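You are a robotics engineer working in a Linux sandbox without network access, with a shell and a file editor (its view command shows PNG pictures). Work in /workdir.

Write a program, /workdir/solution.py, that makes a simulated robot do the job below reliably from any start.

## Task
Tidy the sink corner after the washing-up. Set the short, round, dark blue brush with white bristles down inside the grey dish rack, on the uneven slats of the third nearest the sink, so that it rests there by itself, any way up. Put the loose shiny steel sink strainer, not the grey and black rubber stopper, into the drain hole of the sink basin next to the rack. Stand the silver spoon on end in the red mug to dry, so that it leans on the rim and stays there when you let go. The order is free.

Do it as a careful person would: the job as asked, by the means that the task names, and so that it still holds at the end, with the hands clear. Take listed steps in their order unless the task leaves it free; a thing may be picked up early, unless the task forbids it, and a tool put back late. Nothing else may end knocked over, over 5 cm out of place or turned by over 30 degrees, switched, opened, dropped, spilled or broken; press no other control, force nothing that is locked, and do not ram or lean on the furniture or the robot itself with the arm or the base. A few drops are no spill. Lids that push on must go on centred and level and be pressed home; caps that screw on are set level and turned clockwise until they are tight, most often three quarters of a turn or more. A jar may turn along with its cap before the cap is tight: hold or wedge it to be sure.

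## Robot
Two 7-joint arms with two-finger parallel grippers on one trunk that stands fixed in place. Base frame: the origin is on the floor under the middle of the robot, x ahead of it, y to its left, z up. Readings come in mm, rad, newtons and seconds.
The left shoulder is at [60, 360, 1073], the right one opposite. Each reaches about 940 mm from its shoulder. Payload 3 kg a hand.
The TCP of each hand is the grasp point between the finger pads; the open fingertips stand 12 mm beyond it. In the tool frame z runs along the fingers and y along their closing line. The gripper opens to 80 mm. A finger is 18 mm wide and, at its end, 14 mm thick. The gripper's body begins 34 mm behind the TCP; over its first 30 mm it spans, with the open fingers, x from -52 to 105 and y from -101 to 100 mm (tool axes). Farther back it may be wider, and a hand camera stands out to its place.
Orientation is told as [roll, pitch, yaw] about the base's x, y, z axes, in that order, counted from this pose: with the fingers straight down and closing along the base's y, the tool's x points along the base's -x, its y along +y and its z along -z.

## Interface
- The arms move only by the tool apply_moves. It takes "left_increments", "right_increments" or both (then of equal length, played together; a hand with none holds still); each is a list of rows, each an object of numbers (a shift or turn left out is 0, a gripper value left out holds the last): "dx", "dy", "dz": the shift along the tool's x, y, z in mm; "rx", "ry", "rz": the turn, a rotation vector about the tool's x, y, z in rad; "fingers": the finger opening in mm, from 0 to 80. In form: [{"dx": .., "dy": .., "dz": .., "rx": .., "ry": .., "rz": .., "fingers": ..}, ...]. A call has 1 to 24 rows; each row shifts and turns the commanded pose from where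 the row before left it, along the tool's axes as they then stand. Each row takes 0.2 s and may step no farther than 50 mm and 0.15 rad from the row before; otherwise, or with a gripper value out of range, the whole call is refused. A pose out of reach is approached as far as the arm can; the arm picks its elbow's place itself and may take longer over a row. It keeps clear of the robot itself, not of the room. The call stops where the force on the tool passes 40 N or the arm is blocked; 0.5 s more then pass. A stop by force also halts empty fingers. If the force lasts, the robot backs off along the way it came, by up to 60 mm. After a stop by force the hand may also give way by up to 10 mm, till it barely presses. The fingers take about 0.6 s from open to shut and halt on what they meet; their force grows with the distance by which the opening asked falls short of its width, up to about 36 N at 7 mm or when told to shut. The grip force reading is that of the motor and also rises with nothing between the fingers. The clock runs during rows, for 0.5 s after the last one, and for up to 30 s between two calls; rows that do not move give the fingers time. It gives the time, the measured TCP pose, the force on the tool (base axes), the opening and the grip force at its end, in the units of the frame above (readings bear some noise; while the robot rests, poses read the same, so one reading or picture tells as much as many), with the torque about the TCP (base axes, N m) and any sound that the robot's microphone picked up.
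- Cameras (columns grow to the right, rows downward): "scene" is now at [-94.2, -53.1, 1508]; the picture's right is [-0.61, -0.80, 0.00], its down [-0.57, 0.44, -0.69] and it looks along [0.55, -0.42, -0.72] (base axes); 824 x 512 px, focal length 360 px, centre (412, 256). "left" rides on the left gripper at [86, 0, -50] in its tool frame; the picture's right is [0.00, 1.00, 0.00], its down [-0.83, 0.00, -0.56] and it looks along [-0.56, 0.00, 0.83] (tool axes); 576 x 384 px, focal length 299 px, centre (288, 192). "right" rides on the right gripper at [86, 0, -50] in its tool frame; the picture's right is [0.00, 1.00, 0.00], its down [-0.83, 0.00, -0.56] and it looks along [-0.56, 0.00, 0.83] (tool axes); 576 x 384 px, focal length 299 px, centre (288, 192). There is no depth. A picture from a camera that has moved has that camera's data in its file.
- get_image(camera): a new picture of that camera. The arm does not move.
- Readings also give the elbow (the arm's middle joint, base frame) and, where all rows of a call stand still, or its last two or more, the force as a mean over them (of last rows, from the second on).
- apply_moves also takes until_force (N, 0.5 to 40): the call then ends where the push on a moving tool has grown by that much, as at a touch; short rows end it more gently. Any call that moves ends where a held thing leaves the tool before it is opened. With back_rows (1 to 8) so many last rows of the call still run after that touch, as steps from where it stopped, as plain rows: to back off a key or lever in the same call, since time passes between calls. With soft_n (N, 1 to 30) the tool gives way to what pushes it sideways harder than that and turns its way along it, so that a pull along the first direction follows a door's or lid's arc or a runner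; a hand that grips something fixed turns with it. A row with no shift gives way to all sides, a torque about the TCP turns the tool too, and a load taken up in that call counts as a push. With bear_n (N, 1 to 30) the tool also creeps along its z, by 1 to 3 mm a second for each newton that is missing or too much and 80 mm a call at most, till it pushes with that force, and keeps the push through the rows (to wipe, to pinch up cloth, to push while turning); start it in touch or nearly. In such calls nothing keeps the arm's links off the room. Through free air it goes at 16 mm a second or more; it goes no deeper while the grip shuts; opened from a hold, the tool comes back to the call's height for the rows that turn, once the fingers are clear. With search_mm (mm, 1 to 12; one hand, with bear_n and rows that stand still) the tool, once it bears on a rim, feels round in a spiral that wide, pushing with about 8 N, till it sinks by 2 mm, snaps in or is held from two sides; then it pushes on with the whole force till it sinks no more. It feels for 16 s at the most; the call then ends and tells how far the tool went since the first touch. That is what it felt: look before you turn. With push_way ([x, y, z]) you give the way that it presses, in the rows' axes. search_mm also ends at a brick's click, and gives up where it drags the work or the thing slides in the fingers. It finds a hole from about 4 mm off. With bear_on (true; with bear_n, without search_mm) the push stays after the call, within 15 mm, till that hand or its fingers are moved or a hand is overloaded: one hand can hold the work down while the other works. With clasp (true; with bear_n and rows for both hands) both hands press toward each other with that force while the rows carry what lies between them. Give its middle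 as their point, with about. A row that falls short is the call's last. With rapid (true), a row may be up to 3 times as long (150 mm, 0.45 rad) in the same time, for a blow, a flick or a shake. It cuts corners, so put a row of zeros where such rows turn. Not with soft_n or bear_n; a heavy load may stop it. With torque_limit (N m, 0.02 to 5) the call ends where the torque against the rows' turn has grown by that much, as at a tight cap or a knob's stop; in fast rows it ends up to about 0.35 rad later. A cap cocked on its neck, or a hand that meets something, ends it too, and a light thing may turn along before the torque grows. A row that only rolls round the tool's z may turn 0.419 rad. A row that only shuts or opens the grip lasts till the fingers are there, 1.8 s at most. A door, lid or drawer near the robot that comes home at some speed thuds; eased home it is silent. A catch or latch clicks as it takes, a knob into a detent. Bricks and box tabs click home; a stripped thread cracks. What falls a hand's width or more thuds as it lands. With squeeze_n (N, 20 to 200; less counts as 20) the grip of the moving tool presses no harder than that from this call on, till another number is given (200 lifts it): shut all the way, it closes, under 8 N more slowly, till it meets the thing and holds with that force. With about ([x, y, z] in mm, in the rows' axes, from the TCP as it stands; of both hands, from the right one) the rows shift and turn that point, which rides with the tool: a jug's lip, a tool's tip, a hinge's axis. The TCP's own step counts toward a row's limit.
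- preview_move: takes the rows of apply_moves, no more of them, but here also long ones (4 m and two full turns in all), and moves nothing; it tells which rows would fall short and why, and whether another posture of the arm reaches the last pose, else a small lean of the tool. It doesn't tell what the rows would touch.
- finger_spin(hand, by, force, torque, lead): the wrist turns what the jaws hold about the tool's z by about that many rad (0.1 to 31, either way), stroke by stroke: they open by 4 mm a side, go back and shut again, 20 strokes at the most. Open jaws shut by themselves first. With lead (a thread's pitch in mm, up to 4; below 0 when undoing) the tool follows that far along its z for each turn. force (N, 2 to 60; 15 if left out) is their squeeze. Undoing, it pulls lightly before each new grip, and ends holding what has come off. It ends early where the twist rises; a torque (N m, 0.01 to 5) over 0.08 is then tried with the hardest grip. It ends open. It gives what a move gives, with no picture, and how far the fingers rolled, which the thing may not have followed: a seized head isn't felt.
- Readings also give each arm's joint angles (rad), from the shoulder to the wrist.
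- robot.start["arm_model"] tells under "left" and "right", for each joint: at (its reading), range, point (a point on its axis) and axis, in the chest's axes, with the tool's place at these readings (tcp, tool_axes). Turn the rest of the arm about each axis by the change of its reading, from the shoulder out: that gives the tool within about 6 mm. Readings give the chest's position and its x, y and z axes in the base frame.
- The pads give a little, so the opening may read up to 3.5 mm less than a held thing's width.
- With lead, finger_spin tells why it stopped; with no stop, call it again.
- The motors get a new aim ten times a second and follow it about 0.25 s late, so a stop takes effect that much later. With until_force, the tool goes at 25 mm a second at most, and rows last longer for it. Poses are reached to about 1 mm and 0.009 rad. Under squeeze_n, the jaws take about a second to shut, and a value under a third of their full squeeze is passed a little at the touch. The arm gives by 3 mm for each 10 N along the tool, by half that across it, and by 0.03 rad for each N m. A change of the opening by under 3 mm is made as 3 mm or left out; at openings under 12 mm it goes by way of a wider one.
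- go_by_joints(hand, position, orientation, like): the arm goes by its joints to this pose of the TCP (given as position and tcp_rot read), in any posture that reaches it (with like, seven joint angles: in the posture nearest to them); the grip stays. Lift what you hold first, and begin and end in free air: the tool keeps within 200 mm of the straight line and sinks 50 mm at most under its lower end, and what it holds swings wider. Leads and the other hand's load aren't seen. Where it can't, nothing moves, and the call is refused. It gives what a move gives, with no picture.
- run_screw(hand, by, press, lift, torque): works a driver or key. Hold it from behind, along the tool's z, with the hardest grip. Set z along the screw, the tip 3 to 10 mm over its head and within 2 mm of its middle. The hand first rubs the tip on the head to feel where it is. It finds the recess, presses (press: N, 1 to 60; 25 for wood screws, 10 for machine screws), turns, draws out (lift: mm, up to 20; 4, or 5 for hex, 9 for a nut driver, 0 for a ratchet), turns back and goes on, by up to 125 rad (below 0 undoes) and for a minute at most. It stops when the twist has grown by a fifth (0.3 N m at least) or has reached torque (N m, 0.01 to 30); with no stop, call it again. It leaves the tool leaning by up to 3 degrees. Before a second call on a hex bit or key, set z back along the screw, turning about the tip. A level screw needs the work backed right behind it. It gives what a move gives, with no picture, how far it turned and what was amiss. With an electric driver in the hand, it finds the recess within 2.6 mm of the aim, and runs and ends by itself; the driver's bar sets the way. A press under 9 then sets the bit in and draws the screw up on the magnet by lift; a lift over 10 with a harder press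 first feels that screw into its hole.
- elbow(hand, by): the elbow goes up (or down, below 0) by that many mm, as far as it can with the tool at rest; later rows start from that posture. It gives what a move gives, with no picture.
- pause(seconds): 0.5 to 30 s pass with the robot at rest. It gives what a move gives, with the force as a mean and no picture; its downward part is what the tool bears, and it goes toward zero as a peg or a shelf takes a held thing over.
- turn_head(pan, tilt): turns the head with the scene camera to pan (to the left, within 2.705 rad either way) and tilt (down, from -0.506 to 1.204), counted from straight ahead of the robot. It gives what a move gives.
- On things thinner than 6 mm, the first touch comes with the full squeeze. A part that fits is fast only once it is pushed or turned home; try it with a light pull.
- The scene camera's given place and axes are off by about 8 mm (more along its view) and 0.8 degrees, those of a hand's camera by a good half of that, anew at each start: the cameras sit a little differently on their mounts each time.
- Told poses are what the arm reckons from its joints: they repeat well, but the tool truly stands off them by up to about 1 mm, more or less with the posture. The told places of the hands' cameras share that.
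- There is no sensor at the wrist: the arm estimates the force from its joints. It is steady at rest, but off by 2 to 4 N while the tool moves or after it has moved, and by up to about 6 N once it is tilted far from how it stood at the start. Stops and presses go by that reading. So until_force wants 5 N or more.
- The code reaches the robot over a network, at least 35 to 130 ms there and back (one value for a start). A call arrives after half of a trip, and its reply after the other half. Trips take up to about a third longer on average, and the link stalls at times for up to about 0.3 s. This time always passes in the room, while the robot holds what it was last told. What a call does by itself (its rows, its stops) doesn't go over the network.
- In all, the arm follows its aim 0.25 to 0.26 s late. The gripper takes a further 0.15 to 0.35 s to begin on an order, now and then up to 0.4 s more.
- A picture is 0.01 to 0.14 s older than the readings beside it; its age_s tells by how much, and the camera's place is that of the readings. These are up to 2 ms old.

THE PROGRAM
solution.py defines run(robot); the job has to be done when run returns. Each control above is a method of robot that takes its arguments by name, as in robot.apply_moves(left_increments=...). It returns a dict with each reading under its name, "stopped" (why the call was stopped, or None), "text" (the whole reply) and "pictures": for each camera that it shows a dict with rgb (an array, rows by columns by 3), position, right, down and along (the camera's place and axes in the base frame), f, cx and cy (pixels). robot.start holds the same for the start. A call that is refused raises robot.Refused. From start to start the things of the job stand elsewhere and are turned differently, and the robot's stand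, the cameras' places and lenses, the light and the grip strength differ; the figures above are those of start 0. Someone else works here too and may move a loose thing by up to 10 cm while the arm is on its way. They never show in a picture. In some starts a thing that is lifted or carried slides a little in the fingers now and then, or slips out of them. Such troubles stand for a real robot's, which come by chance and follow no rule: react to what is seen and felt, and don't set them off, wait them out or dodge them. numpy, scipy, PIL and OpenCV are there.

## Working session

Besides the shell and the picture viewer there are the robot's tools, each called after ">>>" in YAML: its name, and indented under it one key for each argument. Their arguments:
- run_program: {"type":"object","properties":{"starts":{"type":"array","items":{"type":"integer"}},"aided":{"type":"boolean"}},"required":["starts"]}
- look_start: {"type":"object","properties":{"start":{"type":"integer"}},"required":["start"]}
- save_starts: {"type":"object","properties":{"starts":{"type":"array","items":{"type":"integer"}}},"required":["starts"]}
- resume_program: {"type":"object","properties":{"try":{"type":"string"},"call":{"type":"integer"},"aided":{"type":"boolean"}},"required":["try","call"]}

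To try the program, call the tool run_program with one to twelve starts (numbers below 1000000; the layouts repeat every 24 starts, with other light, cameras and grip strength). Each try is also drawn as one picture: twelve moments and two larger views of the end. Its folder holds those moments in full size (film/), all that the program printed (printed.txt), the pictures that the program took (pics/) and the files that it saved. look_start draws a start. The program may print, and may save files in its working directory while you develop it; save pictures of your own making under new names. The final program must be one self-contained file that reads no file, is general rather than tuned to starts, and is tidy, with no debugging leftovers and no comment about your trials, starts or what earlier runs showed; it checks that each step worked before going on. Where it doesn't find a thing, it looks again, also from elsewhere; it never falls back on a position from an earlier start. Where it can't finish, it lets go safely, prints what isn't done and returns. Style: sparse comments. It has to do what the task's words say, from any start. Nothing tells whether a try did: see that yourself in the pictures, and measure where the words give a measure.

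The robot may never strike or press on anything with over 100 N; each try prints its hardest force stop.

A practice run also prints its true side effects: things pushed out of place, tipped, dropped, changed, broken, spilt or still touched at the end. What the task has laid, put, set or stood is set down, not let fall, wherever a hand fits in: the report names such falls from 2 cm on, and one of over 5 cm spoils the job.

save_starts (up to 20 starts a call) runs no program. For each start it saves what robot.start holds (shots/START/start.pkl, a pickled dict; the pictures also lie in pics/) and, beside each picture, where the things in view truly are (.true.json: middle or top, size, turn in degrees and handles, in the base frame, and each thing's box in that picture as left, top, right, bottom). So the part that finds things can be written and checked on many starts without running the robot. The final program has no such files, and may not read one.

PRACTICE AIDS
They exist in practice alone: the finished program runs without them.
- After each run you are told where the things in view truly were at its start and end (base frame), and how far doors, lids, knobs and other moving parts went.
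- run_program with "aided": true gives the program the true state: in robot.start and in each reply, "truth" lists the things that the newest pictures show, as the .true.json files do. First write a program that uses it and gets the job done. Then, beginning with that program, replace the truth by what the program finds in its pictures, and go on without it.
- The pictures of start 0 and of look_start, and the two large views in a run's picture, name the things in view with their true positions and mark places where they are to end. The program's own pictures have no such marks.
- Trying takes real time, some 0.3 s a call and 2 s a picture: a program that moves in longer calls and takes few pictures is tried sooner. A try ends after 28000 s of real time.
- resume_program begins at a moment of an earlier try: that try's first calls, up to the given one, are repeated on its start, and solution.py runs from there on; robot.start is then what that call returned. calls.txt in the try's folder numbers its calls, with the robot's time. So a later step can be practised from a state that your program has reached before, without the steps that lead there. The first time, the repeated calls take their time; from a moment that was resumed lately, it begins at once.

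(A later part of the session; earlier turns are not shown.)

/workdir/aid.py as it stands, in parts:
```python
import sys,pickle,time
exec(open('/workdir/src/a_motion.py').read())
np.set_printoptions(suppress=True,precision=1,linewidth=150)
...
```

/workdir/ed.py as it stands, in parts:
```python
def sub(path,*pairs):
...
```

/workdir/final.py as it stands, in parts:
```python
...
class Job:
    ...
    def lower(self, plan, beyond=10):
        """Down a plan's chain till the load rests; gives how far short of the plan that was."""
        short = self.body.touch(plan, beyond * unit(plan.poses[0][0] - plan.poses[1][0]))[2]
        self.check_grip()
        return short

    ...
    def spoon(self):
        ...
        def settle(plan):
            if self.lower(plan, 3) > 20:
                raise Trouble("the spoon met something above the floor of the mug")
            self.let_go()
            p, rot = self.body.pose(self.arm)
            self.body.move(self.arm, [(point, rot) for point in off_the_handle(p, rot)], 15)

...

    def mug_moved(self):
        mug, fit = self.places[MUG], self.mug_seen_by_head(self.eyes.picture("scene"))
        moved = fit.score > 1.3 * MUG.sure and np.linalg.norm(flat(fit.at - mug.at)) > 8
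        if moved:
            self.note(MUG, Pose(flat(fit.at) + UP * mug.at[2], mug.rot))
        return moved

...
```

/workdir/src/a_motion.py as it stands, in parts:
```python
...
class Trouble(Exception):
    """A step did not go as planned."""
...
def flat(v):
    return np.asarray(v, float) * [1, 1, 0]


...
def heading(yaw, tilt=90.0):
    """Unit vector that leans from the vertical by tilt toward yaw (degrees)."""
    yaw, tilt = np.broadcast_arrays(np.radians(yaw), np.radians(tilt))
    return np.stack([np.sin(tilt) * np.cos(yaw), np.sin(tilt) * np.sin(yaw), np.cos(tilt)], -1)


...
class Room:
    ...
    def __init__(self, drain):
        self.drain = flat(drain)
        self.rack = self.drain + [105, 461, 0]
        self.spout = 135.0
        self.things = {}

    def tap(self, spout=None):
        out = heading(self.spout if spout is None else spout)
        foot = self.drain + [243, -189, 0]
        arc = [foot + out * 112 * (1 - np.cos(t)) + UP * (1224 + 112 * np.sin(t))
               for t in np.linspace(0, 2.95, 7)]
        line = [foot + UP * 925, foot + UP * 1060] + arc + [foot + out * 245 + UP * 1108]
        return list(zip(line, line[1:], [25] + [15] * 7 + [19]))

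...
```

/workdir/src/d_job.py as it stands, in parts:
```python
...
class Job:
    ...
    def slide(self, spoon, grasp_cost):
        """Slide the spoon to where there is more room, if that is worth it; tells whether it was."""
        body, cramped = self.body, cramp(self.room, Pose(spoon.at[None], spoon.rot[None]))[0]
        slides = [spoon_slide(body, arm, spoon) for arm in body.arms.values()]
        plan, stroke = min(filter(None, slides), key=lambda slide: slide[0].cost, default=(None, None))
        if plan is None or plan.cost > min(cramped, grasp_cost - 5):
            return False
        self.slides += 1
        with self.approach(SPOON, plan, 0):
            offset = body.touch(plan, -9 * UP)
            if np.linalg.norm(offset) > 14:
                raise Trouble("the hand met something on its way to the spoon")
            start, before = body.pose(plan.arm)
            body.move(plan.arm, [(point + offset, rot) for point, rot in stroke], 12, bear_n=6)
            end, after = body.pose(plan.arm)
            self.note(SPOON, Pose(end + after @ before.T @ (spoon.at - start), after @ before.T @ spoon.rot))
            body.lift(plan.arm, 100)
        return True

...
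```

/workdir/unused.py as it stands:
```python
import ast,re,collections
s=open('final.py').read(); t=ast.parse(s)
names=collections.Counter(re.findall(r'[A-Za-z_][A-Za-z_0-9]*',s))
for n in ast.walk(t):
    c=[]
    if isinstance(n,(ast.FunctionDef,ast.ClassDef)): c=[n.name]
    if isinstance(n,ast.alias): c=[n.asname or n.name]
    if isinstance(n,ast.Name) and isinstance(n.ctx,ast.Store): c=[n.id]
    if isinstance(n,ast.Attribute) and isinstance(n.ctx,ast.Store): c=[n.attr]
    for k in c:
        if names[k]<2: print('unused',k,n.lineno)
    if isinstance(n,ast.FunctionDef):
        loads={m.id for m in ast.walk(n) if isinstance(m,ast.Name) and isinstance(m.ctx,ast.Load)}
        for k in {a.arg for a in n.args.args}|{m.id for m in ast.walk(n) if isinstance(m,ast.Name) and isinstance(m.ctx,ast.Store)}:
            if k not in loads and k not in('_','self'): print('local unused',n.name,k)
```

View /tmp/a.png

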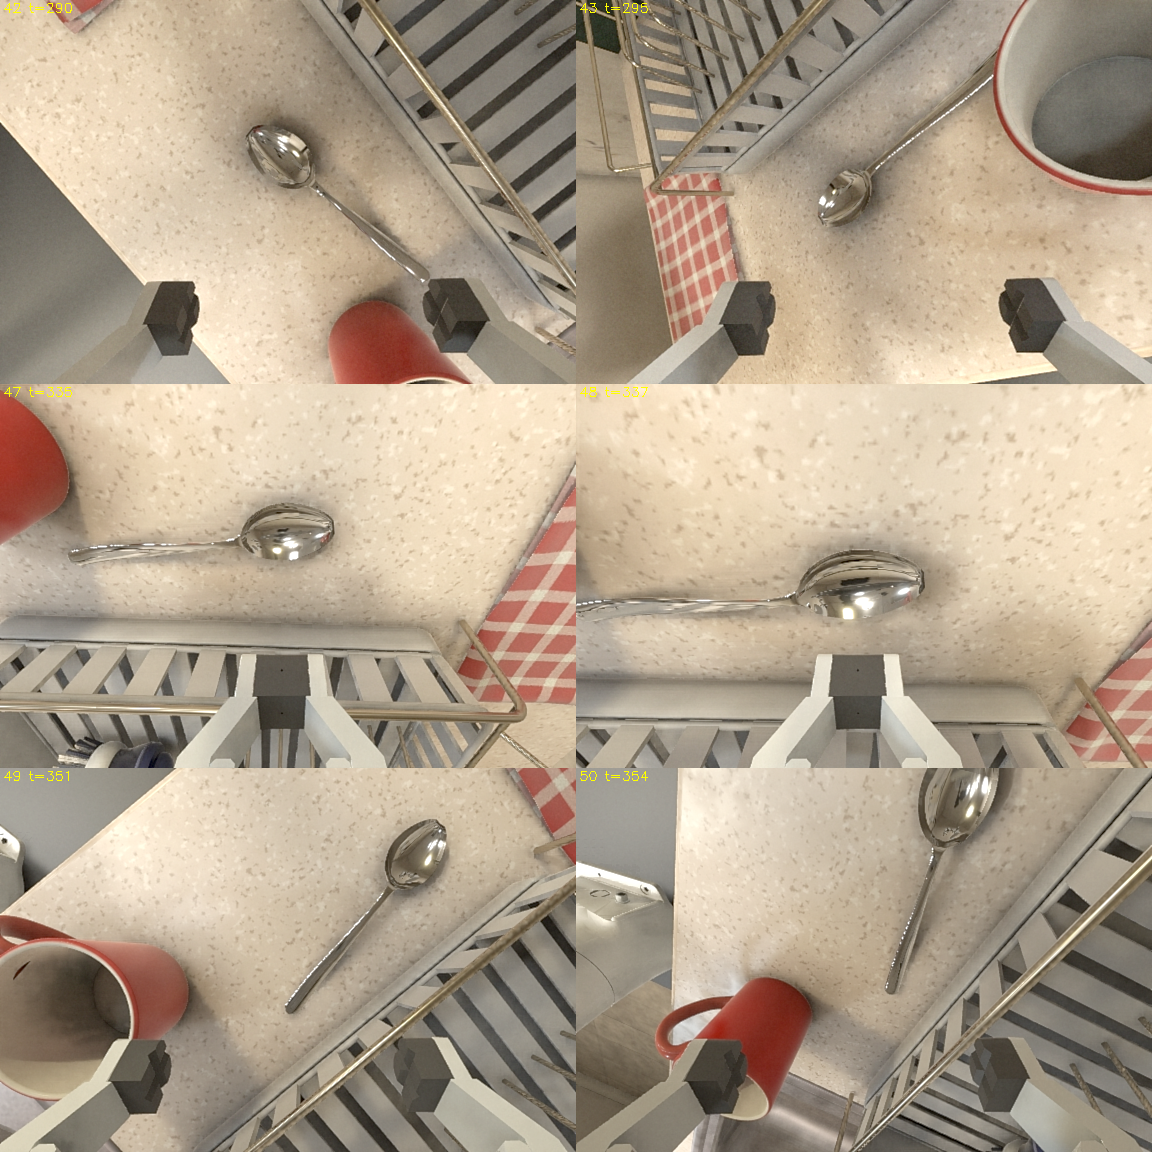

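```bash
cd /workdir && cat > /tmp/e.py <<'E'
from ed import sub
sub('src/d_job.py',
('''            if np.linalg.norm(offset) > 14:
                raise Trouble("the hand met something on its way to the spoon")
''','''            if np.linalg.norm(offset) > 14 or offset[2] < -6.5:
                raise Trouble("the fingertips missed the bowl of the spoon")
'''))
E
PYTHONPATH=/workdir python /tmp/e.py; grep -h "move {'until_force': 6}" runs/0{39,40,41,42}*/dev.txt | cut -c1-70 | head -20; cut -c1-150 runs/043_start162/dev.txt | awk '$1>=118 && $1<=232'; cut -c1-150 runs/043_start165/dev.txt | awk '$1>=328 && $1<=390' | grep -v "spoon_grasp"
```

```text
640   move {'until_force': 6} [0.2 0.1 6.4] [-0.9, -1.0, 0.7] stopped 
715   move {'until_force': 6} [0.3 0.4 8.5] [-3.4, 0.9, 1.9] stopped i
162   move {'until_force': 6} [ 0.1 -0.7  8.3] [-0.6, 0.4, 1.6] stoppe
255   move {'until_force': 6} [ 1.1 -0.3  8.2] [-0.8, -1.2, 3.4] stopp
385   move {'until_force': 6} [ 1.  -0.6  6.5] [0.9, 1.4, 2.4] stopped
507   move {'until_force': 6} [-0.5 -0.3  8. ] [0.8, 0.1, 0.5] stopped
183   move {'until_force': 6} [ 0.1  0.3 11.6] [1.1, 1.7, 2.5] stopped
347   move {'until_force': 6} [-0.2  0.3  9.1] [-0.7, -1.0, 2.2] stopp
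190   move {'until_force': 6} [ 0.7  0.3 10.6] [1.5, 0.4, 3.0] stopped
308   move {'until_force': 6} [ 0.2 -0.3  9.2] [-0.1, 0.6, 2.1] stoppe
448   move {'until_force': 6} [0.3 1.3 6.7] [1.4, -1.7, 3.6] stopped i
308   move {'until_force': 6} [1.2 0.5 6.5] [0.9, 2.5, 0.6] stopped in
199   move {'until_force': 6} [ 0.  -0.6  7. ] [0.9, 1.7, 1.2] stopped
499   move {'until_force': 6} [ 0.4 -0.2  9.1] [-0.1, 0.0, -0.1] stopp
281   move {'until_force': 6} [ 0.7  0.2 10.5] [0.6, 0.1, 0.0] stopped
121 seek strainer [18, 19] [262. -47. 951.] tilt 45.0 0.41 err [-0.8 -0.2 -0.1] 1d 1.6s
121   strainer_grasp r [-70.8  60.5   0.3  -0.1] gap 9.3 cost 36.3 
133   confirm 20 0.37 1.6
134   confirm 21 0.42 2.7
142   load 22  [24.6  0.  12. ] w 14.3 err [-0.7 -0.5 -0.7] 2d
142   strainer_set_down r [78.8 37.7 -0.4 -0.5] gap 7.1 cost 10.1 {'seat': np.False_}
155   load 23  [24.6  0.  12. ] w 14.3 err [ 0.5 -1.3  0.5] 1d
158   load 24  [24.6  0.  12. ] w 14.3 err [-0.3 -0.6 -0.2] 1d
163   move {'until_force': 6} [ 0.3 -1.1 21.8] [1.7, -0.5, 1.7] stopped in row 4 (right hand):
163   lowered 11.8 w 14.3
178 seek strainer [25, 26] [  1.   2. 755.] tilt 14.0 0.35 err [-1.4 -0.6 -0.4] 1d 3.4s
178   strainer_grasp r [   0.  -139.8    0.3   -1. ] gap 10.0 cost 0.6 
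187   confirm 27 0.4 0.6
188   confirm 28 0.37 0.8
196   load 29  [ 0.3 -0.  19.8] w 15.0 err [ 0. -0. -1.] 1d
196   strainer_set_down r [113.7   0.   -0.4   0.4] gap 12.3 cost 0.2 {'seat': np.True_}
202   load 30  [ 0.3 -0.  19.8] w 15.0 err [-0.2  0.9 -0.5] 0d
204   load 31  [ 0.3 -0.  19.8] w 15.0 err [-0.2  0.2  0.2] 0d
210   move {'until_force': 6} [-0.6  0.2  9.2] [0.4, -1.1, 2.4] stopped in row 10 (right hand)
210   lowered -0.8 w 15.0
225 seek strainer [32, 33] [ -1.   0. 735.] tilt 1.0 0.4 err [-1.6  0.   0. ] 1d 3.3s
332   confirm 51 0.58 0.3
334   confirm 52 0.62 0.2
338   move {'until_force': 6} [ 0.6 -0.9  3.7] [-2.8, -2.5, 1.0] stopped in row 19 (left hand):
344   load 53  [23.2 -0.  14.2] w 8.4 err [0.1 0.8 0.2] 2d
344   spoon_set_down l [-21.3  -0.6  22. ] gap 12.8 cost 0.8 
344   ROUTE [12.6 41.9] 13.0 2.6s
355   load 54  [23.2 -0.  14.2] w 8.4 err [0.3 1.4 0.1] 2d
355   head 55 [ 0.3 -0.1 -0.8] 0.73
357   load 56 CHANGED [24.1 -1.5 16.4] w 8.4 err [ 0.4 -0.6 -2.2] 7d
357   head 57 [ 0.2  0.2 -0.6] 0.59
373   move {'until_force': 6} [ 0.3 -0.1 18.5] [-3.4, -0.3, 0.5] stopped in row 14 (left hand):
373   lowered 8.5 w 1.8
384 seek mug [58, 59] [-220.  433.  957.] tilt 0.0 0.02 err [-30.  114.    0.5] 174d 0.4s
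384 seek spoon [58, 59] [-188.  537.  919.] tilt 14.0 0.56 err [-0.1 -1.3 -0.2] 0d 3.0s
```

```bash
cd /workdir && cat > /tmp/e.py <<'E'
from ed import sub
sub('src/d_job.py',
('''            if self.lower(plan, 3) > 20:
                raise Trouble("the spoon met something above the floor of the mug")
''','''            if self.lower(plan, 3) > 20 or self.mug_moved(25):
                raise Trouble("the spoon has not reached the floor of the mug")
'''),
('def mug_moved(self):','def mug_moved(self, by=8):'),
('np.linalg.norm(flat(fit.at - mug.at)) > 8','np.linalg.norm(flat(fit.at - mug.at)) > by'),
('offset[2] < -6.5','offset[2] < -6'))
sub('src/a_motion.py',
('''        self.spout = 135.0
''',''),
('''    def tap(self, spout=None):
        out = heading(self.spout if spout is None else spout)
        foot = self.drain + [243, -189, 0]
''','''    def tap(self):
        foot, out = self.drain + [243, -189, 0], heading(135)
'''))
E
PYTHONPATH=/workdir python /tmp/e.py; python build.py; python unused.py; cmp solution.py final.py && grep -c "" solution.py; grep -n "#" solution.py; grep -n "open(\|truth\|pickle\|print(" solution.py; python -c "import solution"
```

```text
[] 1739
local unused seen alike
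local unused seen eye
1739
19:# Heights of the kitchen's surfaces in mm.
46:# ---------------------------------------------------------------- geometry
176:# ---------------------------------------------------------------- arms
504:# ---------------------------------------------------------------- pictures
662:# ---------------------------------------------------------------- shapes
851:# ---------------------------------------------------------------- the kitchen and its things
925:    sure: float             # the score from which a fit counts
926:    play: tuple             # how far a fit may stray from a resting pose, in mm and degrees
927:    rests: list             # the height of its middle, its roll, its pitch and a step in yaw, for each way to rest
928:    drums: list             # its bulk as an obstacle
929:    balls: list = ()        # its bulk as a load
931:    widths: tuple = ()      # the grip reads between these two while it holds the thing
934:    loose: tuple = ()       # how far it tends to slide and pivot between the fingers
935:    tip: tuple = ()         # the point that has to hit its mark
936:    slack: float = 0        # by how much that point may be off
1009:# ---------------------------------------------------------------- grasps and set-downs
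1151:        cost += 8 * (rot[:, :, 0] @ spoon.rot[:, 0] < 0)  # the camera should see the bowl
1219:# ---------------------------------------------------------------- looking
1281:# ---------------------------------------------------------------- the job
1301:    # ------------------------------------------------------------ getting ready
1384:    # ------------------------------------------------------------ finding things
1468:    # ------------------------------------------------------------ holding things
1580:    # ------------------------------------------------------------ the three steps; each tells whether it is done
1719:                print(f"{step.__name__}: {trouble}")
1738:        print(trouble)
1739:    print("Not done: " + "; ".join(left.values()) + "." if left else "Done.")
```

>>> run_program:
  starts: [1008,1009,1010,1011,1012,1013,1014,1015,1016,1017,1018,1019]

```text
start 1008: the program ran to its end; ended at 348 s after 201 calls; force stops 0; side effects: none; picture: runs/044_start1008/film.png
truly, at the start (base frame, mm): palm brush middle [817.0, -502.0, 958.0], turned -6.0 degrees; dish rack top [669.0, -186.0, 941.0], turned -90.0 degrees; basket strainer middle [821.0, -595.0, 951.0], turned -89.0 degrees; basket drain hole top [558.0, -549.0, 728.0], turned -90.0 degrees; spoon middle [381.0, -22.0, 919.0], turned -10.0 degrees; pull-down spray head middle [636.0, -569.0, 1147.0], slid to -0.0 (shut 0.0, open 75.0); spray button middle [640.0, -585.0, 1134.0], slid to -0.0 (shut 0.0, open 2.0); tap spout middle [741.0, -671.0, 1252.0], turned to -45.1 degrees (shut -45.0, open 48.0); mug middle [392.0, -168.0, 957.0], turned 80.0 degrees; dish rack middle [689.0, -86.0, 979.0], turned -90.0 degrees; tea towel middle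 [481.0, 225.0, 913.0], its own corners [[355.0, 315.0, 911.0], [353.0, 309.0, 913.0], [363.0, 310.0, 914.0], [364.0, 313.0, 916.0]], 26% lying open
truly, at the end (base frame, mm): palm brush middle [651.0, -179.0, 970.0], turned 0.0 degrees; dish rack top [669.0, -186.0, 941.0], turned -90.0 degrees; basket strainer middle [558.0, -549.0, 735.0], turned -16.0 degrees; basket drain hole top [558.0, -549.0, 728.0], turned -90.0 degrees; spoon middle [413.0, -199.0, 993.0], turned 155.0 degrees; pull-down spray head middle [636.0, -569.0, 1147.0], slid to -0.0 (shut 0.0, open 75.0)
truly, parts that move: pull-down spray head slides from 0 (shut) to 75 (open) mm: -0 at the start, -0 to -0 on the way, -0 at the end; spray button slides from 0 (shut) to 2 (open) mm: -0 at the start, -0 to -0 on the way, -0 at the end; tap spout turns from -45 (shut) to 48 (open) degrees: -45.1 at the start, -45.1 to -45.1 on the way, -45.1 at the end; brush soap button slides from 0 (shut) to 6 (open) mm: -0 at the start, -0 to -0 on the way, -0 at the end; tap lever turns from 0 (shut) to 42 (open) degrees: -0 at the start, -0 to -0 on the way, -0 at the end; tap heat knob turns from 0 (shut) to 90 (open) degrees: -0 at the start, -0 to -0 on the way, -0 at the end; left sink cupboard door turns from 0 (shut) to 108 (open) degrees: 0 at the start, 0 to 0 on the way, 0 at the end; pan cupboard door turns from 0 (shut) to 108 (open) degrees: 0 at the start, 0 to 0 on the way, 0 at the end
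Done.

start 1009: the program ran to its end; ended at 379 s after 214 calls; force stops 0; side effects: none; picture: runs/044_start1009/film.png
truly, at the start (base frame, mm): palm brush middle [767.0, -452.0, 958.0], turned -6.0 degrees; dish rack top [619.0, -136.0, 941.0], turned -90.0 degrees; basket strainer middle [771.0, -545.0, 951.0], turned -89.0 degrees; basket drain hole top [508.0, -499.0, 728.0], turned -90.0 degrees; spoon middle [293.0, 5.0, 919.0], turned 10.0 degrees; pull-down spray head middle [586.0, -519.0, 1147.0], slid to -0.0 (shut 0.0, open 75.0); spray button middle [590.0, -535.0, 1134.0], slid to -0.0 (shut 0.0, open 2.0); tap spout middle [691.0, -621.0, 1252.0], turned to -45.1 degrees (shut -45.0, open 48.0); mug middle [340.0, -142.0, 957.0], turned 114.0 degrees; dish rack middle [639.0, -36.0, 979.0], turned -90.0 degrees
truly, at the end (base frame, mm): palm brush middle [612.0, -137.0, 971.0], turned 1.0 degrees; dish rack top [619.0, -136.0, 941.0], turned -90.0 degrees; basket strainer middle [510.0, -500.0, 735.0], turned -50.0 degrees; basket drain hole top [508.0, -499.0, 728.0], turned -90.0 degrees; spoon middle [338.0, -132.0, 993.0], turned -65.0 degrees; pull-down spray head middle [586.0, -519.0, 1147.0], slid to -0.0 (shut 0.0, open 75.0); tap spout middle [691.0, -621.0, 1252.0], turned to -45.1 degrees (shut -45.0, open 48.0)
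truly, parts that move: pull-down spray head slides from 0 (shut) to 75 (open) mm: -0 at the start, -0 to -0 on the way, -0 at the end; spray button slides from 0 (shut) to 2 (open) mm: -0 at the start, -0 to -0 on the way, -0 at the end; tap spout turns from -45 (shut) to 48 (open) degrees: -45.1 at the start, -45.1 to -45.1 on the way, -45.1 at the end; brush soap button slides from 0 (shut) to 6 (open) mm: -0 at the start, -0 to -0 on the way, -0 at the end; tap lever turns from 0 (shut) to 42 (open) degrees: -0 at the start, -0 to -0 on the way, -0 at the end; tap heat knob turns from 0 (shut) to 90 (open) degrees: -0 at the start, -0 to -0 on the way, -0 at the end; left sink cupboard door turns from 0 (shut) to 108 (open) degrees: 0 at the start, 0 to 0 on the way, 0 at the end; pan cupboard door turns from 0 (shut) to 108 (open) degrees: 0 at the start, 0 to 0 on the way, 0 at the end
spoon: the spoon is not where it was
Done.

start 1010: the program ran to its end; ended at 316 s after 181 calls; force stops 0; side effects: none; picture: runs/044_start1010/film.png
truly, at the start (base frame, mm): palm brush middle [817.0, -152.0, 958.0], turned -6.0 degrees; dish rack top [669.0, 164.0, 941.0], turned -90.0 degrees; basket strainer middle [821.0, -245.0, 951.0], turned -89.0 degrees; basket drain hole top [559.0, -199.0, 728.0], turned -90.0 degrees; spoon middle [369.0, 368.0, 919.0], turned -160.0 degrees; pull-down spray head middle [636.0, -219.0, 1147.0], slid to -0.0 (shut 0.0, open 75.0); spray button middle [640.0, -235.0, 1134.0], slid to -0.0 (shut 0.0, open 2.0); tap spout middle [741.0, -321.0, 1252.0], turned to -45.1 degrees (shut -45.0, open 48.0); dish rack middle [689.0, 264.0, 979.0], turned -90.0 degrees; mug middle [350.0, 107.0, 957.0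], turned 72.0 degrees; rack cutlery cup middle [862.0, 142.0, 969.0], turned -90.0 degrees; tea towel middle [481.0, 575.0, 913.0], its own corners [[355.0, 665.0, 911.0], [353.0, 659.0, 913.0], [363.0, 660.0, 914.0], [364.0, 663.0, 916.0]], 26% lying open; tap lever middle [749.0, -471.0, 990.0], turned to -0.0 degrees (shut 0.0, open 42.0); brush soap button middle [822.0, -104.0, 957.0], slid to -0.0 (shut 0.0, open 6.0); tap heat knob middle [802.0, -466.0, 991.0], turned to -0.0 degrees (shut 0.0, open 90.0); ribbed drip mat middle [781.0, -402.0, 923.0], turned -90.0 degrees
truly, at the end (base frame, mm): palm brush middle [662.0, 162.0, 971.0], turned 13.0 degrees; dish rack top [669.0, 164.0, 941.0], turned -90.0 degrees; basket strainer middle [559.0, -198.0, 735.0], turned -76.0 degrees; basket drain hole top [559.0, -199.0, 728.0], turned -90.0 degrees; spoon middle [337.0, 64.0, 993.0], turned 80.0 degrees; tea towel middle [481.0, 575.0, 913.0], its own corners [[355.0, 665.0, 911.0], [353.0, 659.0, 913.0], [363.0, 660.0, 914.0], [364.0, 663.0, 916.0]], 26% lying open
truly, parts that move: pull-down spray head slides from 0 (shut) to 75 (open) mm: -0 at the start, -0 to -0 on the way, -0 at the end; spray button slides from 0 (shut) to 2 (open) mm: -0 at the start, -0 to -0 on the way, -0 at the end; tap spout turns from -45 (shut) to 48 (open) degrees: -45.1 at the start, -45.1 to -45.1 on the way, -45.1 at the end; tap lever turns from 0 (shut) to 42 (open) degrees: -0 at the start, -0 to -0 on the way, -0 at the end; brush soap button slides from 0 (shut) to 6 (open) mm: -0 at the start, -0 to -0 on the way, -0 at the end; tap heat knob turns from 0 (shut) to 90 (open) degrees: -0 at the start, -0 to -0 on the way, -0 at the end; left sink cupboard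 door turns from 0 (shut) to 108 (open) degrees: 0 at the start, 0 to 0 on the way, 0 at the end; pan cupboard door turns from 0 (shut) to 108 (open) degrees: 0 at the start, 0 to 0 on the way, 0 at the end
Done.

start 1011: the program ran to its end; ended at 344 s after 201 calls; force stops 0; side effects: none; picture: runs/044_start1011/film.png
truly, at the start (base frame, mm): palm brush middle [767.0, -551.0, 958.0], turned -6.0 degrees; dish rack top [619.0, -236.0, 941.0], turned -90.0 degrees; basket strainer middle [771.0, -645.0, 951.0], turned -89.0 degrees; basket drain hole top [509.0, -599.0, 728.0], turned -90.0 degrees; spoon middle [337.0, -28.0, 919.0], turned -174.0 degrees; mug middle [249.0, -244.0, 957.0], turned 84.0 degrees; dish rack middle [639.0, -135.0, 979.0], turned -90.0 degrees; tea towel middle [431.0, 175.0, 913.0], its own corners [[305.0, 265.0, 911.0], [303.0, 259.0, 913.0], [313.0, 260.0, 914.0], [314.0, 263.0, 916.0]], 26% lying open
truly, at the end (base frame, mm): palm brush middle [616.0, -239.0, 970.0], turned 0.0 degrees; dish rack top [619.0, -236.0, 941.0], turned -90.0 degrees; basket strainer middle [510.0, -600.0, 735.0], turned -42.0 degrees; basket drain hole top [509.0, -599.0, 728.0], turned -90.0 degrees; spoon middle [247.0, -235.0, 993.0], turned -95.0 degrees; pull-down spray head middle [586.0, -619.0, 1147.0], slid to -0.0 (shut 0.0, open 75.0); mug middle [249.0, -244.0, 957.0], turned 84.0 degrees; tap spout middle [691.0, -721.0, 1252.0], turned to -45.1 degrees (shut -45.0, open 48.0)
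truly, parts that move: pull-down spray head slides from 0 (shut) to 75 (open) mm: -0 at the start, -0 to -0 on the way, -0 at the end; tap spout turns from -45 (shut) to 48 (open) degrees: -45.1 at the start, -45.1 to -45.1 on the way, -45.1 at the end; brush soap button slides from 0 (shut) to 6 (open) mm: -0 at the start, -0 to -0 on the way, -0 at the end; tap lever turns from 0 (shut) to 42 (open) degrees: -0 at the start, -0 to -0 on the way, -0 at the end; tap heat knob turns from 0 (shut) to 90 (open) degrees: -0 at the start, -0 to -0 on the way, -0 at the end; spray button slides from 0 (shut) to 2 (open) mm: -0 at the start, -0 to -0 on the way, -0 at the end; left sink cupboard door turns from 0 (shut) to 108 (open) degrees: 0 at the start, 0 to 0 on the way, 0 at the end; pan cupboard door turns from 0 (shut) to 108 (open) degrees: 0 at the start, 0 to 0 on the way, 0 at the end
Done.

start 1012: the program ran to its end; ended at 433 s after 250 calls; force stops 0; side effects: none; picture: runs/044_start1012/film.png
truly, at the start (base frame, mm): palm brush middle [917.0, -252.0, 958.0], turned -6.0 degrees; dish rack top [769.0, 64.0, 941.0], turned -90.0 degrees; basket strainer middle [921.0, -345.0, 951.0], turned -89.0 degrees; basket drain hole top [659.0, -299.0, 728.0], turned -90.0 degrees; spoon middle [484.0, 241.0, 919.0], turned 117.0 degrees; red mug top [406.0, 24.0, 917.0], turned -68.0 degrees; dish rack middle [789.0, 164.0, 979.0], turned -90.0 degrees; pull-down spray head middle [736.0, -319.0, 1147.0], slid to -0.0 (shut 0.0, open 75.0); mug middle [413.0, 7.0, 957.0], turned -68.0 degrees; tea towel middle [581.0, 475.0, 913.0], its own corners [[455.0, 565.0, 911.0], [453.0, 559.0, 913.0], [463.0, 560.0, 914.0], [464.0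, 563.0, 916.0]], 26% lying open; rack cutlery cup middle [962.0, 42.0, 969.0], turned -90.0 degrees
truly, at the end (base frame, mm): palm brush middle [748.0, 64.0, 971.0], turned 18.0 degrees; basket strainer middle [658.0, -300.0, 735.0], turned -51.0 degrees; basket drain hole top [659.0, -299.0, 728.0], turned -90.0 degrees; spoon middle [432.0, 20.0, 992.0], turned 171.0 degrees; tea towel middle [581.0, 475.0, 913.0], its own corners [[455.0, 565.0, 911.0], [453.0, 559.0, 913.0], [463.0, 560.0, 914.0], [464.0, 563.0, 916.0]], 26% lying open
truly, parts that move: pull-down spray head slides from 0 (shut) to 75 (open) mm: -0 at the start, -0 to -0 on the way, -0 at the end; tap spout turns from -45 (shut) to 48 (open) degrees: -45.1 at the start, -45.1 to -45.1 on the way, -45.1 at the end; brush soap button slides from 0 (shut) to 6 (open) mm: -0 at the start, -0 to -0 on the way, -0 at the end; tap lever turns from 0 (shut) to 42 (open) degrees: -0 at the start, -0 to -0 on the way, -0 at the end; tap heat knob turns from 0 (shut) to 90 (open) degrees: -0 at the start, -0 to -0 on the way, -0 at the end; left sink cupboard door turns from 0 (shut) to 108 (open) degrees: 0 at the start, 0 to 0 on the way, 0 at the end; pan cupboard door turns from 0 (shut) to 108 (open) degrees: 0 at the start, 0 to 0 on the way, 0 at the end
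spoon: the spoon is not where it was
Done.

start 1013: the program ran to its end; ended at 431 s after 244 calls; force stops 0; side effects: none; picture: runs/044_start1013/film.png
truly, at the start (base frame, mm): palm brush middle [867.0, -301.0, 958.0], turned -6.0 degrees; dish rack top [719.0, 14.0, 941.0], turned -90.0 degrees; basket strainer middle [871.0, -395.0, 951.0], turned -89.0 degrees; basket drain hole top [609.0, -349.0, 728.0], turned -90.0 degrees; spoon middle [400.0, 268.0, 919.0], turned -168.0 degrees; pull-down spray head middle [686.0, -369.0, 1147.0], slid to -0.0 (shut 0.0, open 75.0); spray button middle [690.0, -385.0, 1134.0], slid to -0.0 (shut 0.0, open 2.0); mug middle [386.0, 45.0, 957.0], turned 66.0 degrees; tap spout middle [791.0, -471.0, 1252.0], turned to -45.1 degrees (shut -45.0, open 48.0); brush soap button middle [872.0, -254.0, 957.0], slid to -0.0 (shut 0.0, open 6.0); tap lever middle [799.0, -621.0, 990.0], turned to -0.0 degrees (shut 0.0, open 42.0); disposer stopper middle [842.0, -176.0, 930.0], turned -90.0 degrees; ribbed drip mat middle [831.0, -552.0, 923.0], turned -90.0 degrees; tap heat knob middle [852.0, -616.0, 991.0], turned to -0.0 degrees (shut 0.0, open 90.0)
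truly, at the end (base frame, mm): palm brush middle [703.0, 12.0, 971.0], turned 2.0 degrees; basket strainer middle [609.0, -349.0, 735.0], turned -5.0 degrees; basket drain hole top [609.0, -349.0, 728.0], turned -90.0 degrees; spoon middle [399.0, 11.0, 994.0], turned 134.0 degrees; tea towel middle [531.0, 425.0, 913.0], its own corners [[405.0, 515.0, 911.0], [403.0, 509.0, 913.0], [413.0, 510.0, 914.0], [414.0, 513.0, 916.0]], 26% lying open
truly, parts that move: pull-down spray head slides from 0 (shut) to 75 (open) mm: -0 at the start, -0 to -0 on the way, -0 at the end; spray button slides from 0 (shut) to 2 (open) mm: -0 at the start, -0 to -0 on the way, -0 at the end; tap spout turns from -45 (shut) to 48 (open) degrees: -45.1 at the start, -45.1 to -45.1 on the way, -45.1 at the end; brush soap button slides from 0 (shut) to 6 (open) mm: -0 at the start, -0 to -0 on the way, -0 at the end; tap lever turns from 0 (shut) to 42 (open) degrees: -0 at the start, -0 to -0 on the way, -0 at the end; tap heat knob turns from 0 (shut) to 90 (open) degrees: -0 at the start, -0 to -0 on the way, -0 at the end; left sink cupboard door turns from 0 (shut) to 108 (open) degrees: 0 at the start, 0 to 0 on the way, 0 at the end; pan cupboard door turns from 0 (shut) to 108 (open) degrees: 0 at the start, 0 to 0 on the way, 0 at the end
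spoon: stopped (left hand): the held thing left the tool; the commanded pose is now the measured one
spoon: the spoon has slipped out of the fingers
Done.

start 1014: the program ran to its end; ended at 331 s after 197 calls; force stops 0; side effects: none; picture: runs/044_start1014/film.png
truly, at the start (base frame, mm): palm brush middle [767.0, -452.0, 958.0], turned -6.0 degrees; dish rack top [619.0, -136.0, 941.0], turned -90.0 degrees; basket strainer middle [771.0, -545.0, 951.0], turned -89.0 degrees; basket drain hole top [508.0, -499.0, 728.0], turned -90.0 degrees; spoon middle [273.0, 51.0, 919.0], turned -103.0 degrees; pull-down spray head middle [586.0, -519.0, 1147.0], slid to -0.0 (shut 0.0, open 75.0); mug middle [339.0, -123.0, 957.0], turned -23.0 degrees; dish rack middle [639.0, -36.0, 979.0], turned -90.0 degrees; tap spout middle [691.0, -621.0, 1252.0], turned to -45.1 degrees (shut -45.0, open 48.0); rack cutlery cup middle [812.0, -158.0, 969.0], turned -90.0 degrees
truly, at the end (base frame, mm): palm brush middle [589.0, -138.0, 971.0], turned 179.0 degrees; dish rack top [619.0, -136.0, 941.0], turned -90.0 degrees; basket strainer middle [510.0, -500.0, 735.0], turned -14.0 degrees; basket drain hole top [508.0, -499.0, 728.0], turned -90.0 degrees; spoon middle [299.0, -105.0, 992.0], turned -26.0 degrees; pull-down spray head middle [586.0, -519.0, 1147.0], slid to -0.0 (shut 0.0, open 75.0); tap spout middle [691.0, -621.0, 1252.0], turned to -45.1 degrees (shut -45.0, open 48.0)
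truly, parts that move: pull-down spray head slides from 0 (shut) to 75 (open) mm: -0 at the start, -0 to -0 on the way, -0 at the end; tap spout turns from -45 (shut) to 48 (open) degrees: -45.1 at the start, -45.1 to -45.1 on the way, -45.1 at the end; brush soap button slides from 0 (shut) to 6 (open) mm: -0 at the start, -0 to -0 on the way, -0 at the end; tap lever turns from 0 (shut) to 42 (open) degrees: -0 at the start, -0 to -0 on the way, -0 at the end; tap heat knob turns from 0 (shut) to 90 (open) degrees: -0 at the start, -0 to -0 on the way, -0 at the end; left sink cupboard door turns from 0 (shut) to 108 (open) degrees: 0 at the start, 0 to 0 on the way, 0 at the end; pan cupboard door turns from 0 (shut) to 108 (open) degrees: 0 at the start, 0 to 0 on the way, 0 at the end
Done.

start 1015: the program ran to its end; ended at 388 s after 223 calls; force stops 0; side effects: none; picture: runs/044_start1015/film.png
truly, at the start (base frame, mm): palm brush middle [767.0, -302.0, 958.0], turned -6.0 degrees; dish rack top [619.0, 14.0, 941.0], turned -90.0 degrees; basket strainer middle [771.0, -395.0, 951.0], turned -89.0 degrees; basket drain hole top [509.0, -349.0, 728.0], turned -90.0 degrees; spoon middle [286.0, 234.0, 919.0], turned -23.0 degrees; pull-down spray head middle [586.0, -369.0, 1147.0], slid to -0.0 (shut 0.0, open 75.0); spray button middle [590.0, -385.0, 1134.0], slid to -0.0 (shut 0.0, open 2.0); tap spout middle [691.0, -471.0, 1252.0], turned to -45.1 degrees (shut -45.0, open 48.0); dish rack middle [639.0, 114.0, 979.0], turned -90.0 degrees; mug middle [310.0, 39.0, 957.0], turned -53.0 degrees; rack cutlery cup middle [812.0, -8.0, 969.0], turned -90.0 degrees; brush soap button middle [772.0, -254.0, 957.0],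 slid to -0.0 (shut 0.0, open 6.0); tap lever middle [699.0, -621.0, 990.0], turned to -0.0 degrees (shut 0.0, open 42.0); disposer stopper middle [742.0, -176.0, 930.0], turned -90.0 degrees
truly, at the end (base frame, mm): palm brush middle [607.0, 13.0, 971.0], turned 1.0 degrees; dish rack top [619.0, 14.0, 941.0], turned -90.0 degrees; basket strainer middle [509.0, -349.0, 735.0], turned -23.0 degrees; basket drain hole top [509.0, -349.0, 728.0], turned -90.0 degrees; spoon middle [286.0, 30.0, 993.0], turned 64.0 degrees; tea towel middle [431.0, 425.0, 913.0], its own corners [[305.0, 515.0, 911.0], [303.0, 509.0, 913.0], [313.0, 510.0, 914.0], [314.0, 513.0, 916.0]], 26% lying open; pull-down spray head middle [586.0, -369.0, 1147.0], slid to -0.0 (shut 0.0, open 75.0); tap spout middle [691.0, -471.0, 1252.0], turned to -45.1 degrees (shut -45.0, open 48.0)
truly, parts that move: pull-down spray head slides from 0 (shut) to 75 (open) mm: -0 at the start, -0 to -0 on the way, -0 at the end; spray button slides from 0 (shut) to 2 (open) mm: -0 at the start, -0 to -0 on the way, -0 at the end; tap spout turns from -45 (shut) to 48 (open) degrees: -45.1 at the start, -45.1 to -45.1 on the way, -45.1 at the end; brush soap button slides from 0 (shut) to 6 (open) mm: -0 at the start, -0 to -0 on the way, -0 at the end; tap lever turns from 0 (shut) to 42 (open) degrees: -0 at the start, -0 to -0 on the way, -0 at the end; tap heat knob turns from 0 (shut) to 90 (open) degrees: -0 at the start, -0 to -0 on the way, -0 at the end; left sink cupboard door turns from 0 (shut) to 108 (open) degrees: 0 at the start, 0 to 0 on the way, 0 at the end; pan cupboard door turns from 0 (shut) to 108 (open) degrees: 0 at the start, 0 to 0 on the way, 0 at the end
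Done.

start 1016: the program ran to its end; ended at 528 s after 304 calls; force stops 0; side effects: none; picture: runs/044_start1016/film.png
truly, at the start (base frame, mm): palm brush middle [767.0, -502.0, 958.0], turned -6.0 degrees; dish rack top [619.0, -186.0, 941.0], turned -90.0 degrees; basket strainer middle [771.0, -595.0, 951.0], turned -89.0 degrees; basket drain hole top [508.0, -549.0, 728.0], turned -90.0 degrees; spoon middle [328.0, -80.0, 919.0], turned 21.0 degrees; pull-down spray head middle [586.0, -569.0, 1147.0], slid to -0.0 (shut 0.0, open 75.0); dish rack middle [639.0, -86.0, 979.0], turned -90.0 degrees; mug middle [310.0, -247.0, 957.0], turned 102.0 degrees; tea towel middle [431.0, 225.0, 913.0], its own corners [[305.0, 315.0, 911.0], [303.0, 309.0, 913.0], [313.0, 310.0, 914.0], [314.0, 313.0, 916.0]], 26% lying open; brush soap button middle [772.0, -454.0, 957.0], slid to -0.0 (shut 0.0, open 6.0); disposer stopper middle [742.0, -376.0, 930.0], turned -90.0 degrees; rack cutlery cup middle [812.0, -208.0, 969.0], turned -90.0 degrees
truly, at the end (base frame, mm): palm brush middle [605.0, -189.0, 971.0], turned 0.0 degrees; dish rack top [619.0, -186.0, 941.0], turned -90.0 degrees; basket strainer middle [509.0, -550.0, 735.0], turned -29.0 degrees; basket drain hole top [508.0, -549.0, 728.0], turned -90.0 degrees; spoon middle [296.0, -244.0, 992.0], turned -43.0 degrees; red mug top [314.0, -264.0, 917.0], turned 102.0 degrees; pull-down spray head middle [586.0, -569.0, 1147.0], slid to -0.0 (shut 0.0, open 75.0); tap spout middle [691.0, -671.0, 1252.0], turned to -45.1 degrees (shut -45.0, open 48.0); mug middle [310.0, -247.0, 957.0], turned 102.0 degrees
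truly, parts that move: pull-down spray head slides from 0 (shut) to 75 (open) mm: -0 at the start, -0 to -0 on the way, -0 at the end; brush soap button slides from 0 (shut) to 6 (open) mm: -0 at the start, -0 to -0 on the way, -0 at the end; tap spout turns from -45 (shut) to 48 (open) degrees: -45.1 at the start, -45.1 to -45.1 on the way, -45.1 at the end; tap lever turns from 0 (shut) to 42 (open) degrees: -0 at the start, -0 to -0 on the way, -0 at the end; tap heat knob turns from 0 (shut) to 90 (open) degrees: -0 at the start, -0 to -0 on the way, -0 at the end; left sink cupboard door turns from 0 (shut) to 108 (open) degrees: 0 at the start, 0 to 0 on the way, 0 at the end; pan cupboard door turns from 0 (shut) to 108 (open) degrees: 0 at the start, 0 to 0 on the way, 0 at the end
spoon: the spoon is not where it was
spoon: the spoon has slipped out of the fingers
spoon: stopped (right hand): the held thing left the tool; the commanded pose is now the measured one
spoon: the spoon has slipped out of the fingers
Done.

start 1017: the program ran to its end; ended at 332 s after 196 calls; force stops 0; side effects: none; picture: runs/044_start1017/film.png
truly, at the start (base frame, mm): palm brush middle [817.0, -352.0, 958.0], turned -6.0 degrees; dish rack top [669.0, -36.0, 941.0], turned -90.0 degrees; basket strainer middle [821.0, -445.0, 951.0], turned -89.0 degrees; basket drain hole top [559.0, -399.0, 728.0], turned -90.0 degrees; spoon middle [340.0, 171.0, 919.0], turned -6.0 degrees; red mug top [334.0, -38.0, 917.0], turned -144.0 degrees; pull-down spray head middle [636.0, -419.0, 1147.0], slid to -0.0 (shut 0.0, open 75.0); mug middle [320.0, -49.0, 957.0], turned -144.0 degrees; tap spout middle [741.0, -521.0, 1252.0], turned to -45.1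 degrees (shut -45.0, open 48.0); dish rack middle [689.0, 64.0, 979.0], turned -90.0 degrees
truly, at the end (base frame, mm): palm brush middle [646.0, -30.0, 971.0], turned -3.0 degrees; dish rack top [669.0, -36.0, 941.0], turned -90.0 degrees; basket strainer middle [559.0, -400.0, 735.0], turned 14.0 degrees; basket drain hole top [559.0, -399.0, 728.0], turned -90.0 degrees; spoon middle [359.0, -28.0, 993.0], turned -153.0 degrees; red mug top [334.0, -38.0, 917.0], turned -144.0 degrees; pull-down spray head middle [636.0, -419.0, 1147.0], slid to -0.0 (shut 0.0, open 75.0); tea towel middle [481.0, 375.0, 913.0], its own corners [[355.0, 465.0, 911.0], [353.0, 459.0, 913.0], [363.0, 460.0, 914.0], [364.0, 463.0, 916.0]], 26% lying open
truly, parts that move: pull-down spray head slides from 0 (shut) to 75 (open) mm: -0 at the start, -0 to -0 on the way, -0 at the end; tap spout turns from -45 (shut) to 48 (open) degrees: -45.1 at the start, -45.1 to -45.1 on the way, -45.1 at the end; brush soap button slides from 0 (shut) to 6 (open) mm: -0 at the start, -0 to -0 on the way, -0 at the end; tap lever turns from 0 (shut) to 42 (open) degrees: -0 at the start, -0 to -0 on the way, -0 at the end; tap heat knob turns from 0 (shut) to 90 (open) degrees: -0 at the start, -0 to -0 on the way, -0 at the end; left sink cupboard door turns from 0 (shut) to 108 (open) degrees: 0 at the start, 0 to 0 on the way, 0 at the end; pan cupboard door turns from 0 (shut) to 108 (open) degrees: 0 at the start, 0 to 0 on the way, 0 at the end
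Done.

start 1018: the program ran to its end; ended at 340 s after 200 calls; force stops 0; side effects: none; picture: runs/044_start1018/film.png
truly, at the start (base frame, mm): palm brush middle [767.0, -502.0, 958.0], turned -6.0 degrees; dish rack top [619.0, -186.0, 941.0], turned -90.0 degrees; basket strainer middle [771.0, -595.0, 951.0], turned -89.0 degrees; basket drain hole top [508.0, -549.0, 728.0], turned -90.0 degrees; spoon middle [298.0, -34.0, 919.0], turned 161.0 degrees; red mug top [336.0, -241.0, 917.0], turned 65.0 degrees; dish rack middle [639.0, -86.0, 979.0], turned -90.0 degrees; mug middle [344.0, -225.0, 957.0], turned 65.0 degrees; tap spout middle [691.0, -671.0, 1252.0], turned to -45.1 degrees (shut -45.0, open 48.0); tea towel middle [431.0, 225.0, 913.0], its own corners [[305.0, 315.0, 911.0], [303.0, 309.0, 913.0], [313.0, 310.0, 914.0], [314.0, 313.0, 916.0]], 26% lying open; rack cutlery cup middle [812.0, -208.0, 969.0], turned -90.0 degrees; disposer stopper middle [742.0, -376.0, 930.0], turned -90.0 degrees
truly, at the end (base frame, mm): palm brush middle [607.0, -188.0, 971.0], turned 0.0 degrees; dish rack top [619.0, -186.0, 941.0], turned -90.0 degrees; basket strainer middle [510.0, -549.0, 734.0], turned -33.0 degrees; basket drain hole top [508.0, -549.0, 728.0], turned -90.0 degrees; spoon middle [323.0, -218.0, 992.0], turned -61.0 degrees; pull-down spray head middle [586.0, -569.0, 1147.0], slid to -0.0 (shut 0.0, open 75.0); tap spout middle [691.0, -671.0, 1252.0], turned to -45.1 degrees (shut -45.0, open 48.0); mug middle [344.0, -225.0, 957.0], turned 65.0 degrees
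truly, parts that move: tap spout turns from -45 (shut) to 48 (open) degrees: -45.1 at the start, -45.1 to -45.1 on the way, -45.1 at the end; pull-down spray head slides from 0 (shut) to 75 (open) mm: -0 at the start, -0 to -0 on the way, -0 at the end; brush soap button slides from 0 (shut) to 6 (open) mm: -0 at the start, -0 to -0 on the way, -0 at the end; tap lever turns from 0 (shut) to 42 (open) degrees: -0 at the start, -0 to -0 on the way, -0 at the end; tap heat knob turns from 0 (shut) to 90 (open) degrees: -0 at the start, -0 to -0 on the way, -0 at the end; left sink cupboard door turns from 0 (shut) to 108 (open) degrees: 0 at the start, 0 to 0 on the way, 0 at the end; pan cupboard door turns from 0 (shut) to 108 (open) degrees: 0 at the start, 0 to 0 on the way, 0 at the end
Done.

start 1019: the program ran to its end; ended at 356 s after 206 calls; force stops 0; side effects: none; picture: runs/044_start1019/film.png
truly, at the start (base frame, mm): palm brush middle [767.0, -402.0, 958.0], turned -6.0 degrees; dish rack top [619.0, -86.0, 941.0], turned -90.0 degrees; basket strainer middle [771.0, -495.0, 951.0], turned -89.0 degrees; basket drain hole top [509.0, -449.0, 728.0], turned -90.0 degrees; spoon middle [292.0, 139.0, 919.0], turned 154.0 degrees; pull-down spray head middle [586.0, -469.0, 1147.0], slid to -0.0 (shut 0.0, open 75.0); dish rack middle [639.0, 14.0, 979.0], turned -90.0 degrees; tap spout middle [691.0, -571.0, 1252.0], turned to -45.1 degrees (shut -45.0, open 48.0); mug middle [269.0, -152.0, 957.0], turned 126.0 degrees; tea towel middle [431.0, 325.0, 913.0], its own corners [[305.0, 415.0, 911.0], [303.0, 409.0, 913.0], [313.0, 410.0, 914.0], [314.0, 413.0, 916.0]], 26% lying open; rack cutlery cup middle [812.0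, -108.0, 969.0], turned -90.0 degrees
truly, at the end (base frame, mm): palm brush middle [603.0, -86.0, 970.0], turned 7.0 degrees; dish rack top [619.0, -86.0, 941.0], turned -90.0 degrees; basket strainer middle [508.0, -448.0, 734.0], turned -44.0 degrees; basket drain hole top [509.0, -449.0, 728.0], turned -90.0 degrees; spoon middle [305.0, -188.0, 998.0], turned 139.0 degrees; pull-down spray head middle [586.0, -469.0, 1147.0], slid to -0.0 (shut 0.0, open 75.0); tap spout middle [691.0, -571.0, 1252.0], turned to -45.1 degrees (shut -45.0, open 48.0); tea towel middle [431.0, 325.0, 913.0], its own corners [[305.0, 415.0, 911.0], [303.0, 409.0, 913.0], [313.0, 410.0, 914.0], [314.0, 413.0, 916.0]], 26% lying open
truly, parts that move: pull-down spray head slides from 0 (shut) to 75 (open) mm: -0 at the start, -0 to -0 on the way, -0 at the end; tap spout turns from -45 (shut) to 48 (open) degrees: -45.1 at the start, -45.1 to -45.1 on the way, -45.1 at the end; brush soap button slides from 0 (shut) to 6 (open) mm: -0 at the start, -0 to -0 on the way, -0 at the end; tap lever turns from 0 (shut) to 42 (open) degrees: -0 at the start, -0 to -0 on the way, -0 at the end; tap heat knob turns from 0 (shut) to 90 (open) degrees: -0 at the start, -0 to -0 on the way, -0 at the end; left sink cupboard door turns from 0 (shut) to 108 (open) degrees: 0 at the start, 0 to 0 on the way, 0 at the end; pan cupboard door turns from 0 (shut) to 108 (open) degrees: 0 at the start, 0 to 0 on the way, 0 at the end
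Done.
```

View /workdir/runs/044_start1016/film.png

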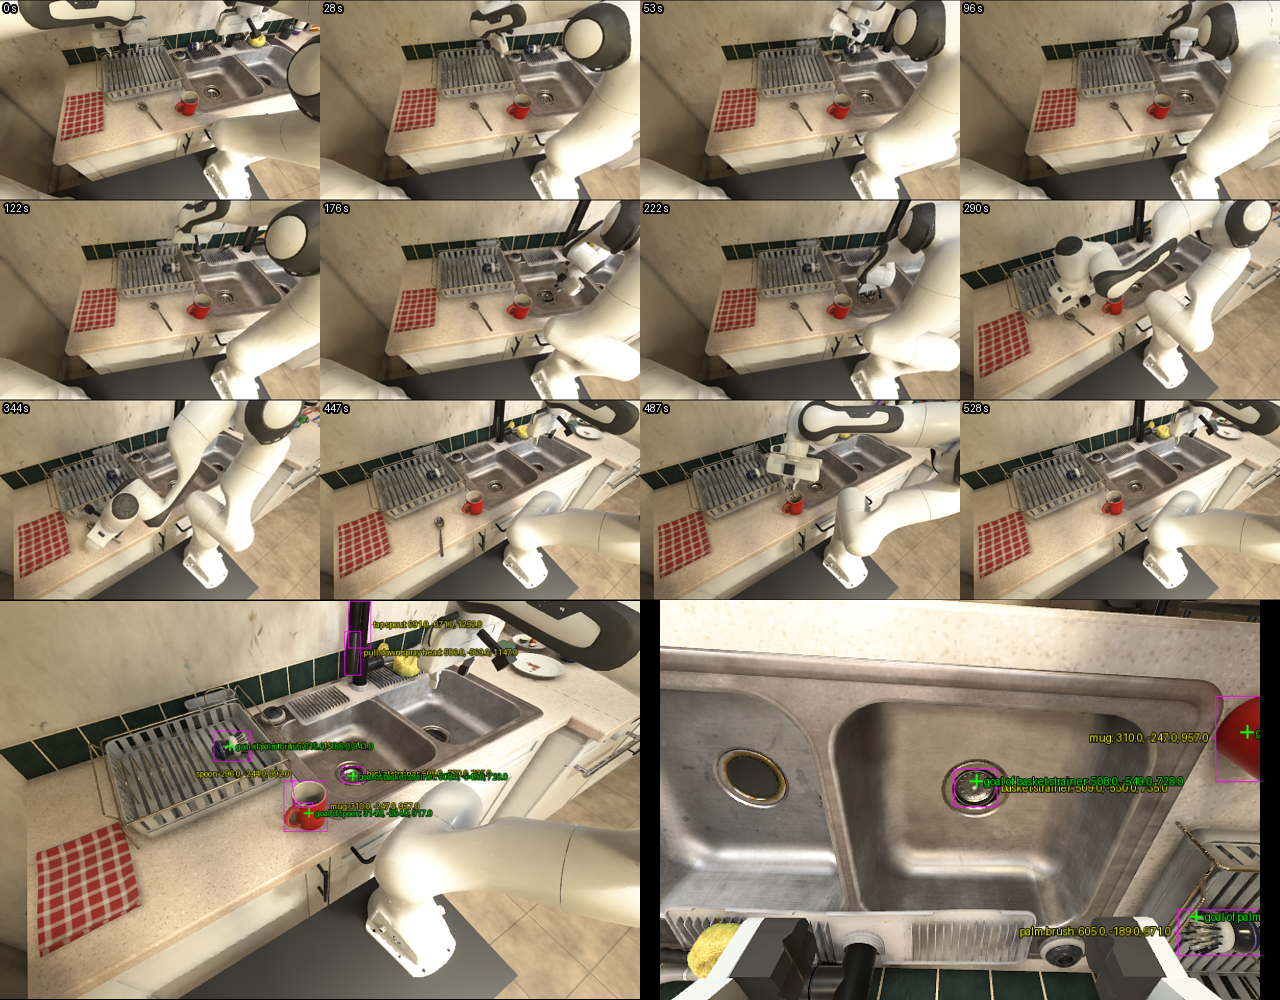

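```bash
cd /workdir; ls runs/044_start1016 runs/044_start1016/film; python -c "
from PIL import Image
print(Image.open('runs/044_start1016/film.png').size)"; ls runs/044_start1016/pics | tail -8
```

```text
runs/044_start1016:
calls.txt
film
film.png
pics
printed.txt
solution.py

runs/044_start1016/film:
00_0s.png
01_28s.png
02_53s.png
03_96s.png
04_122s.png
05_176s.png
06_222s.png
07_290s.png
08_344s.png
09_447s.png
10_487s.png
11_528s.png
(1280, 1000)
331_right.json
331_right.png
334_right.json
334_right.png
337_right.json
337_right.png
343_right.json
343_right.png
```

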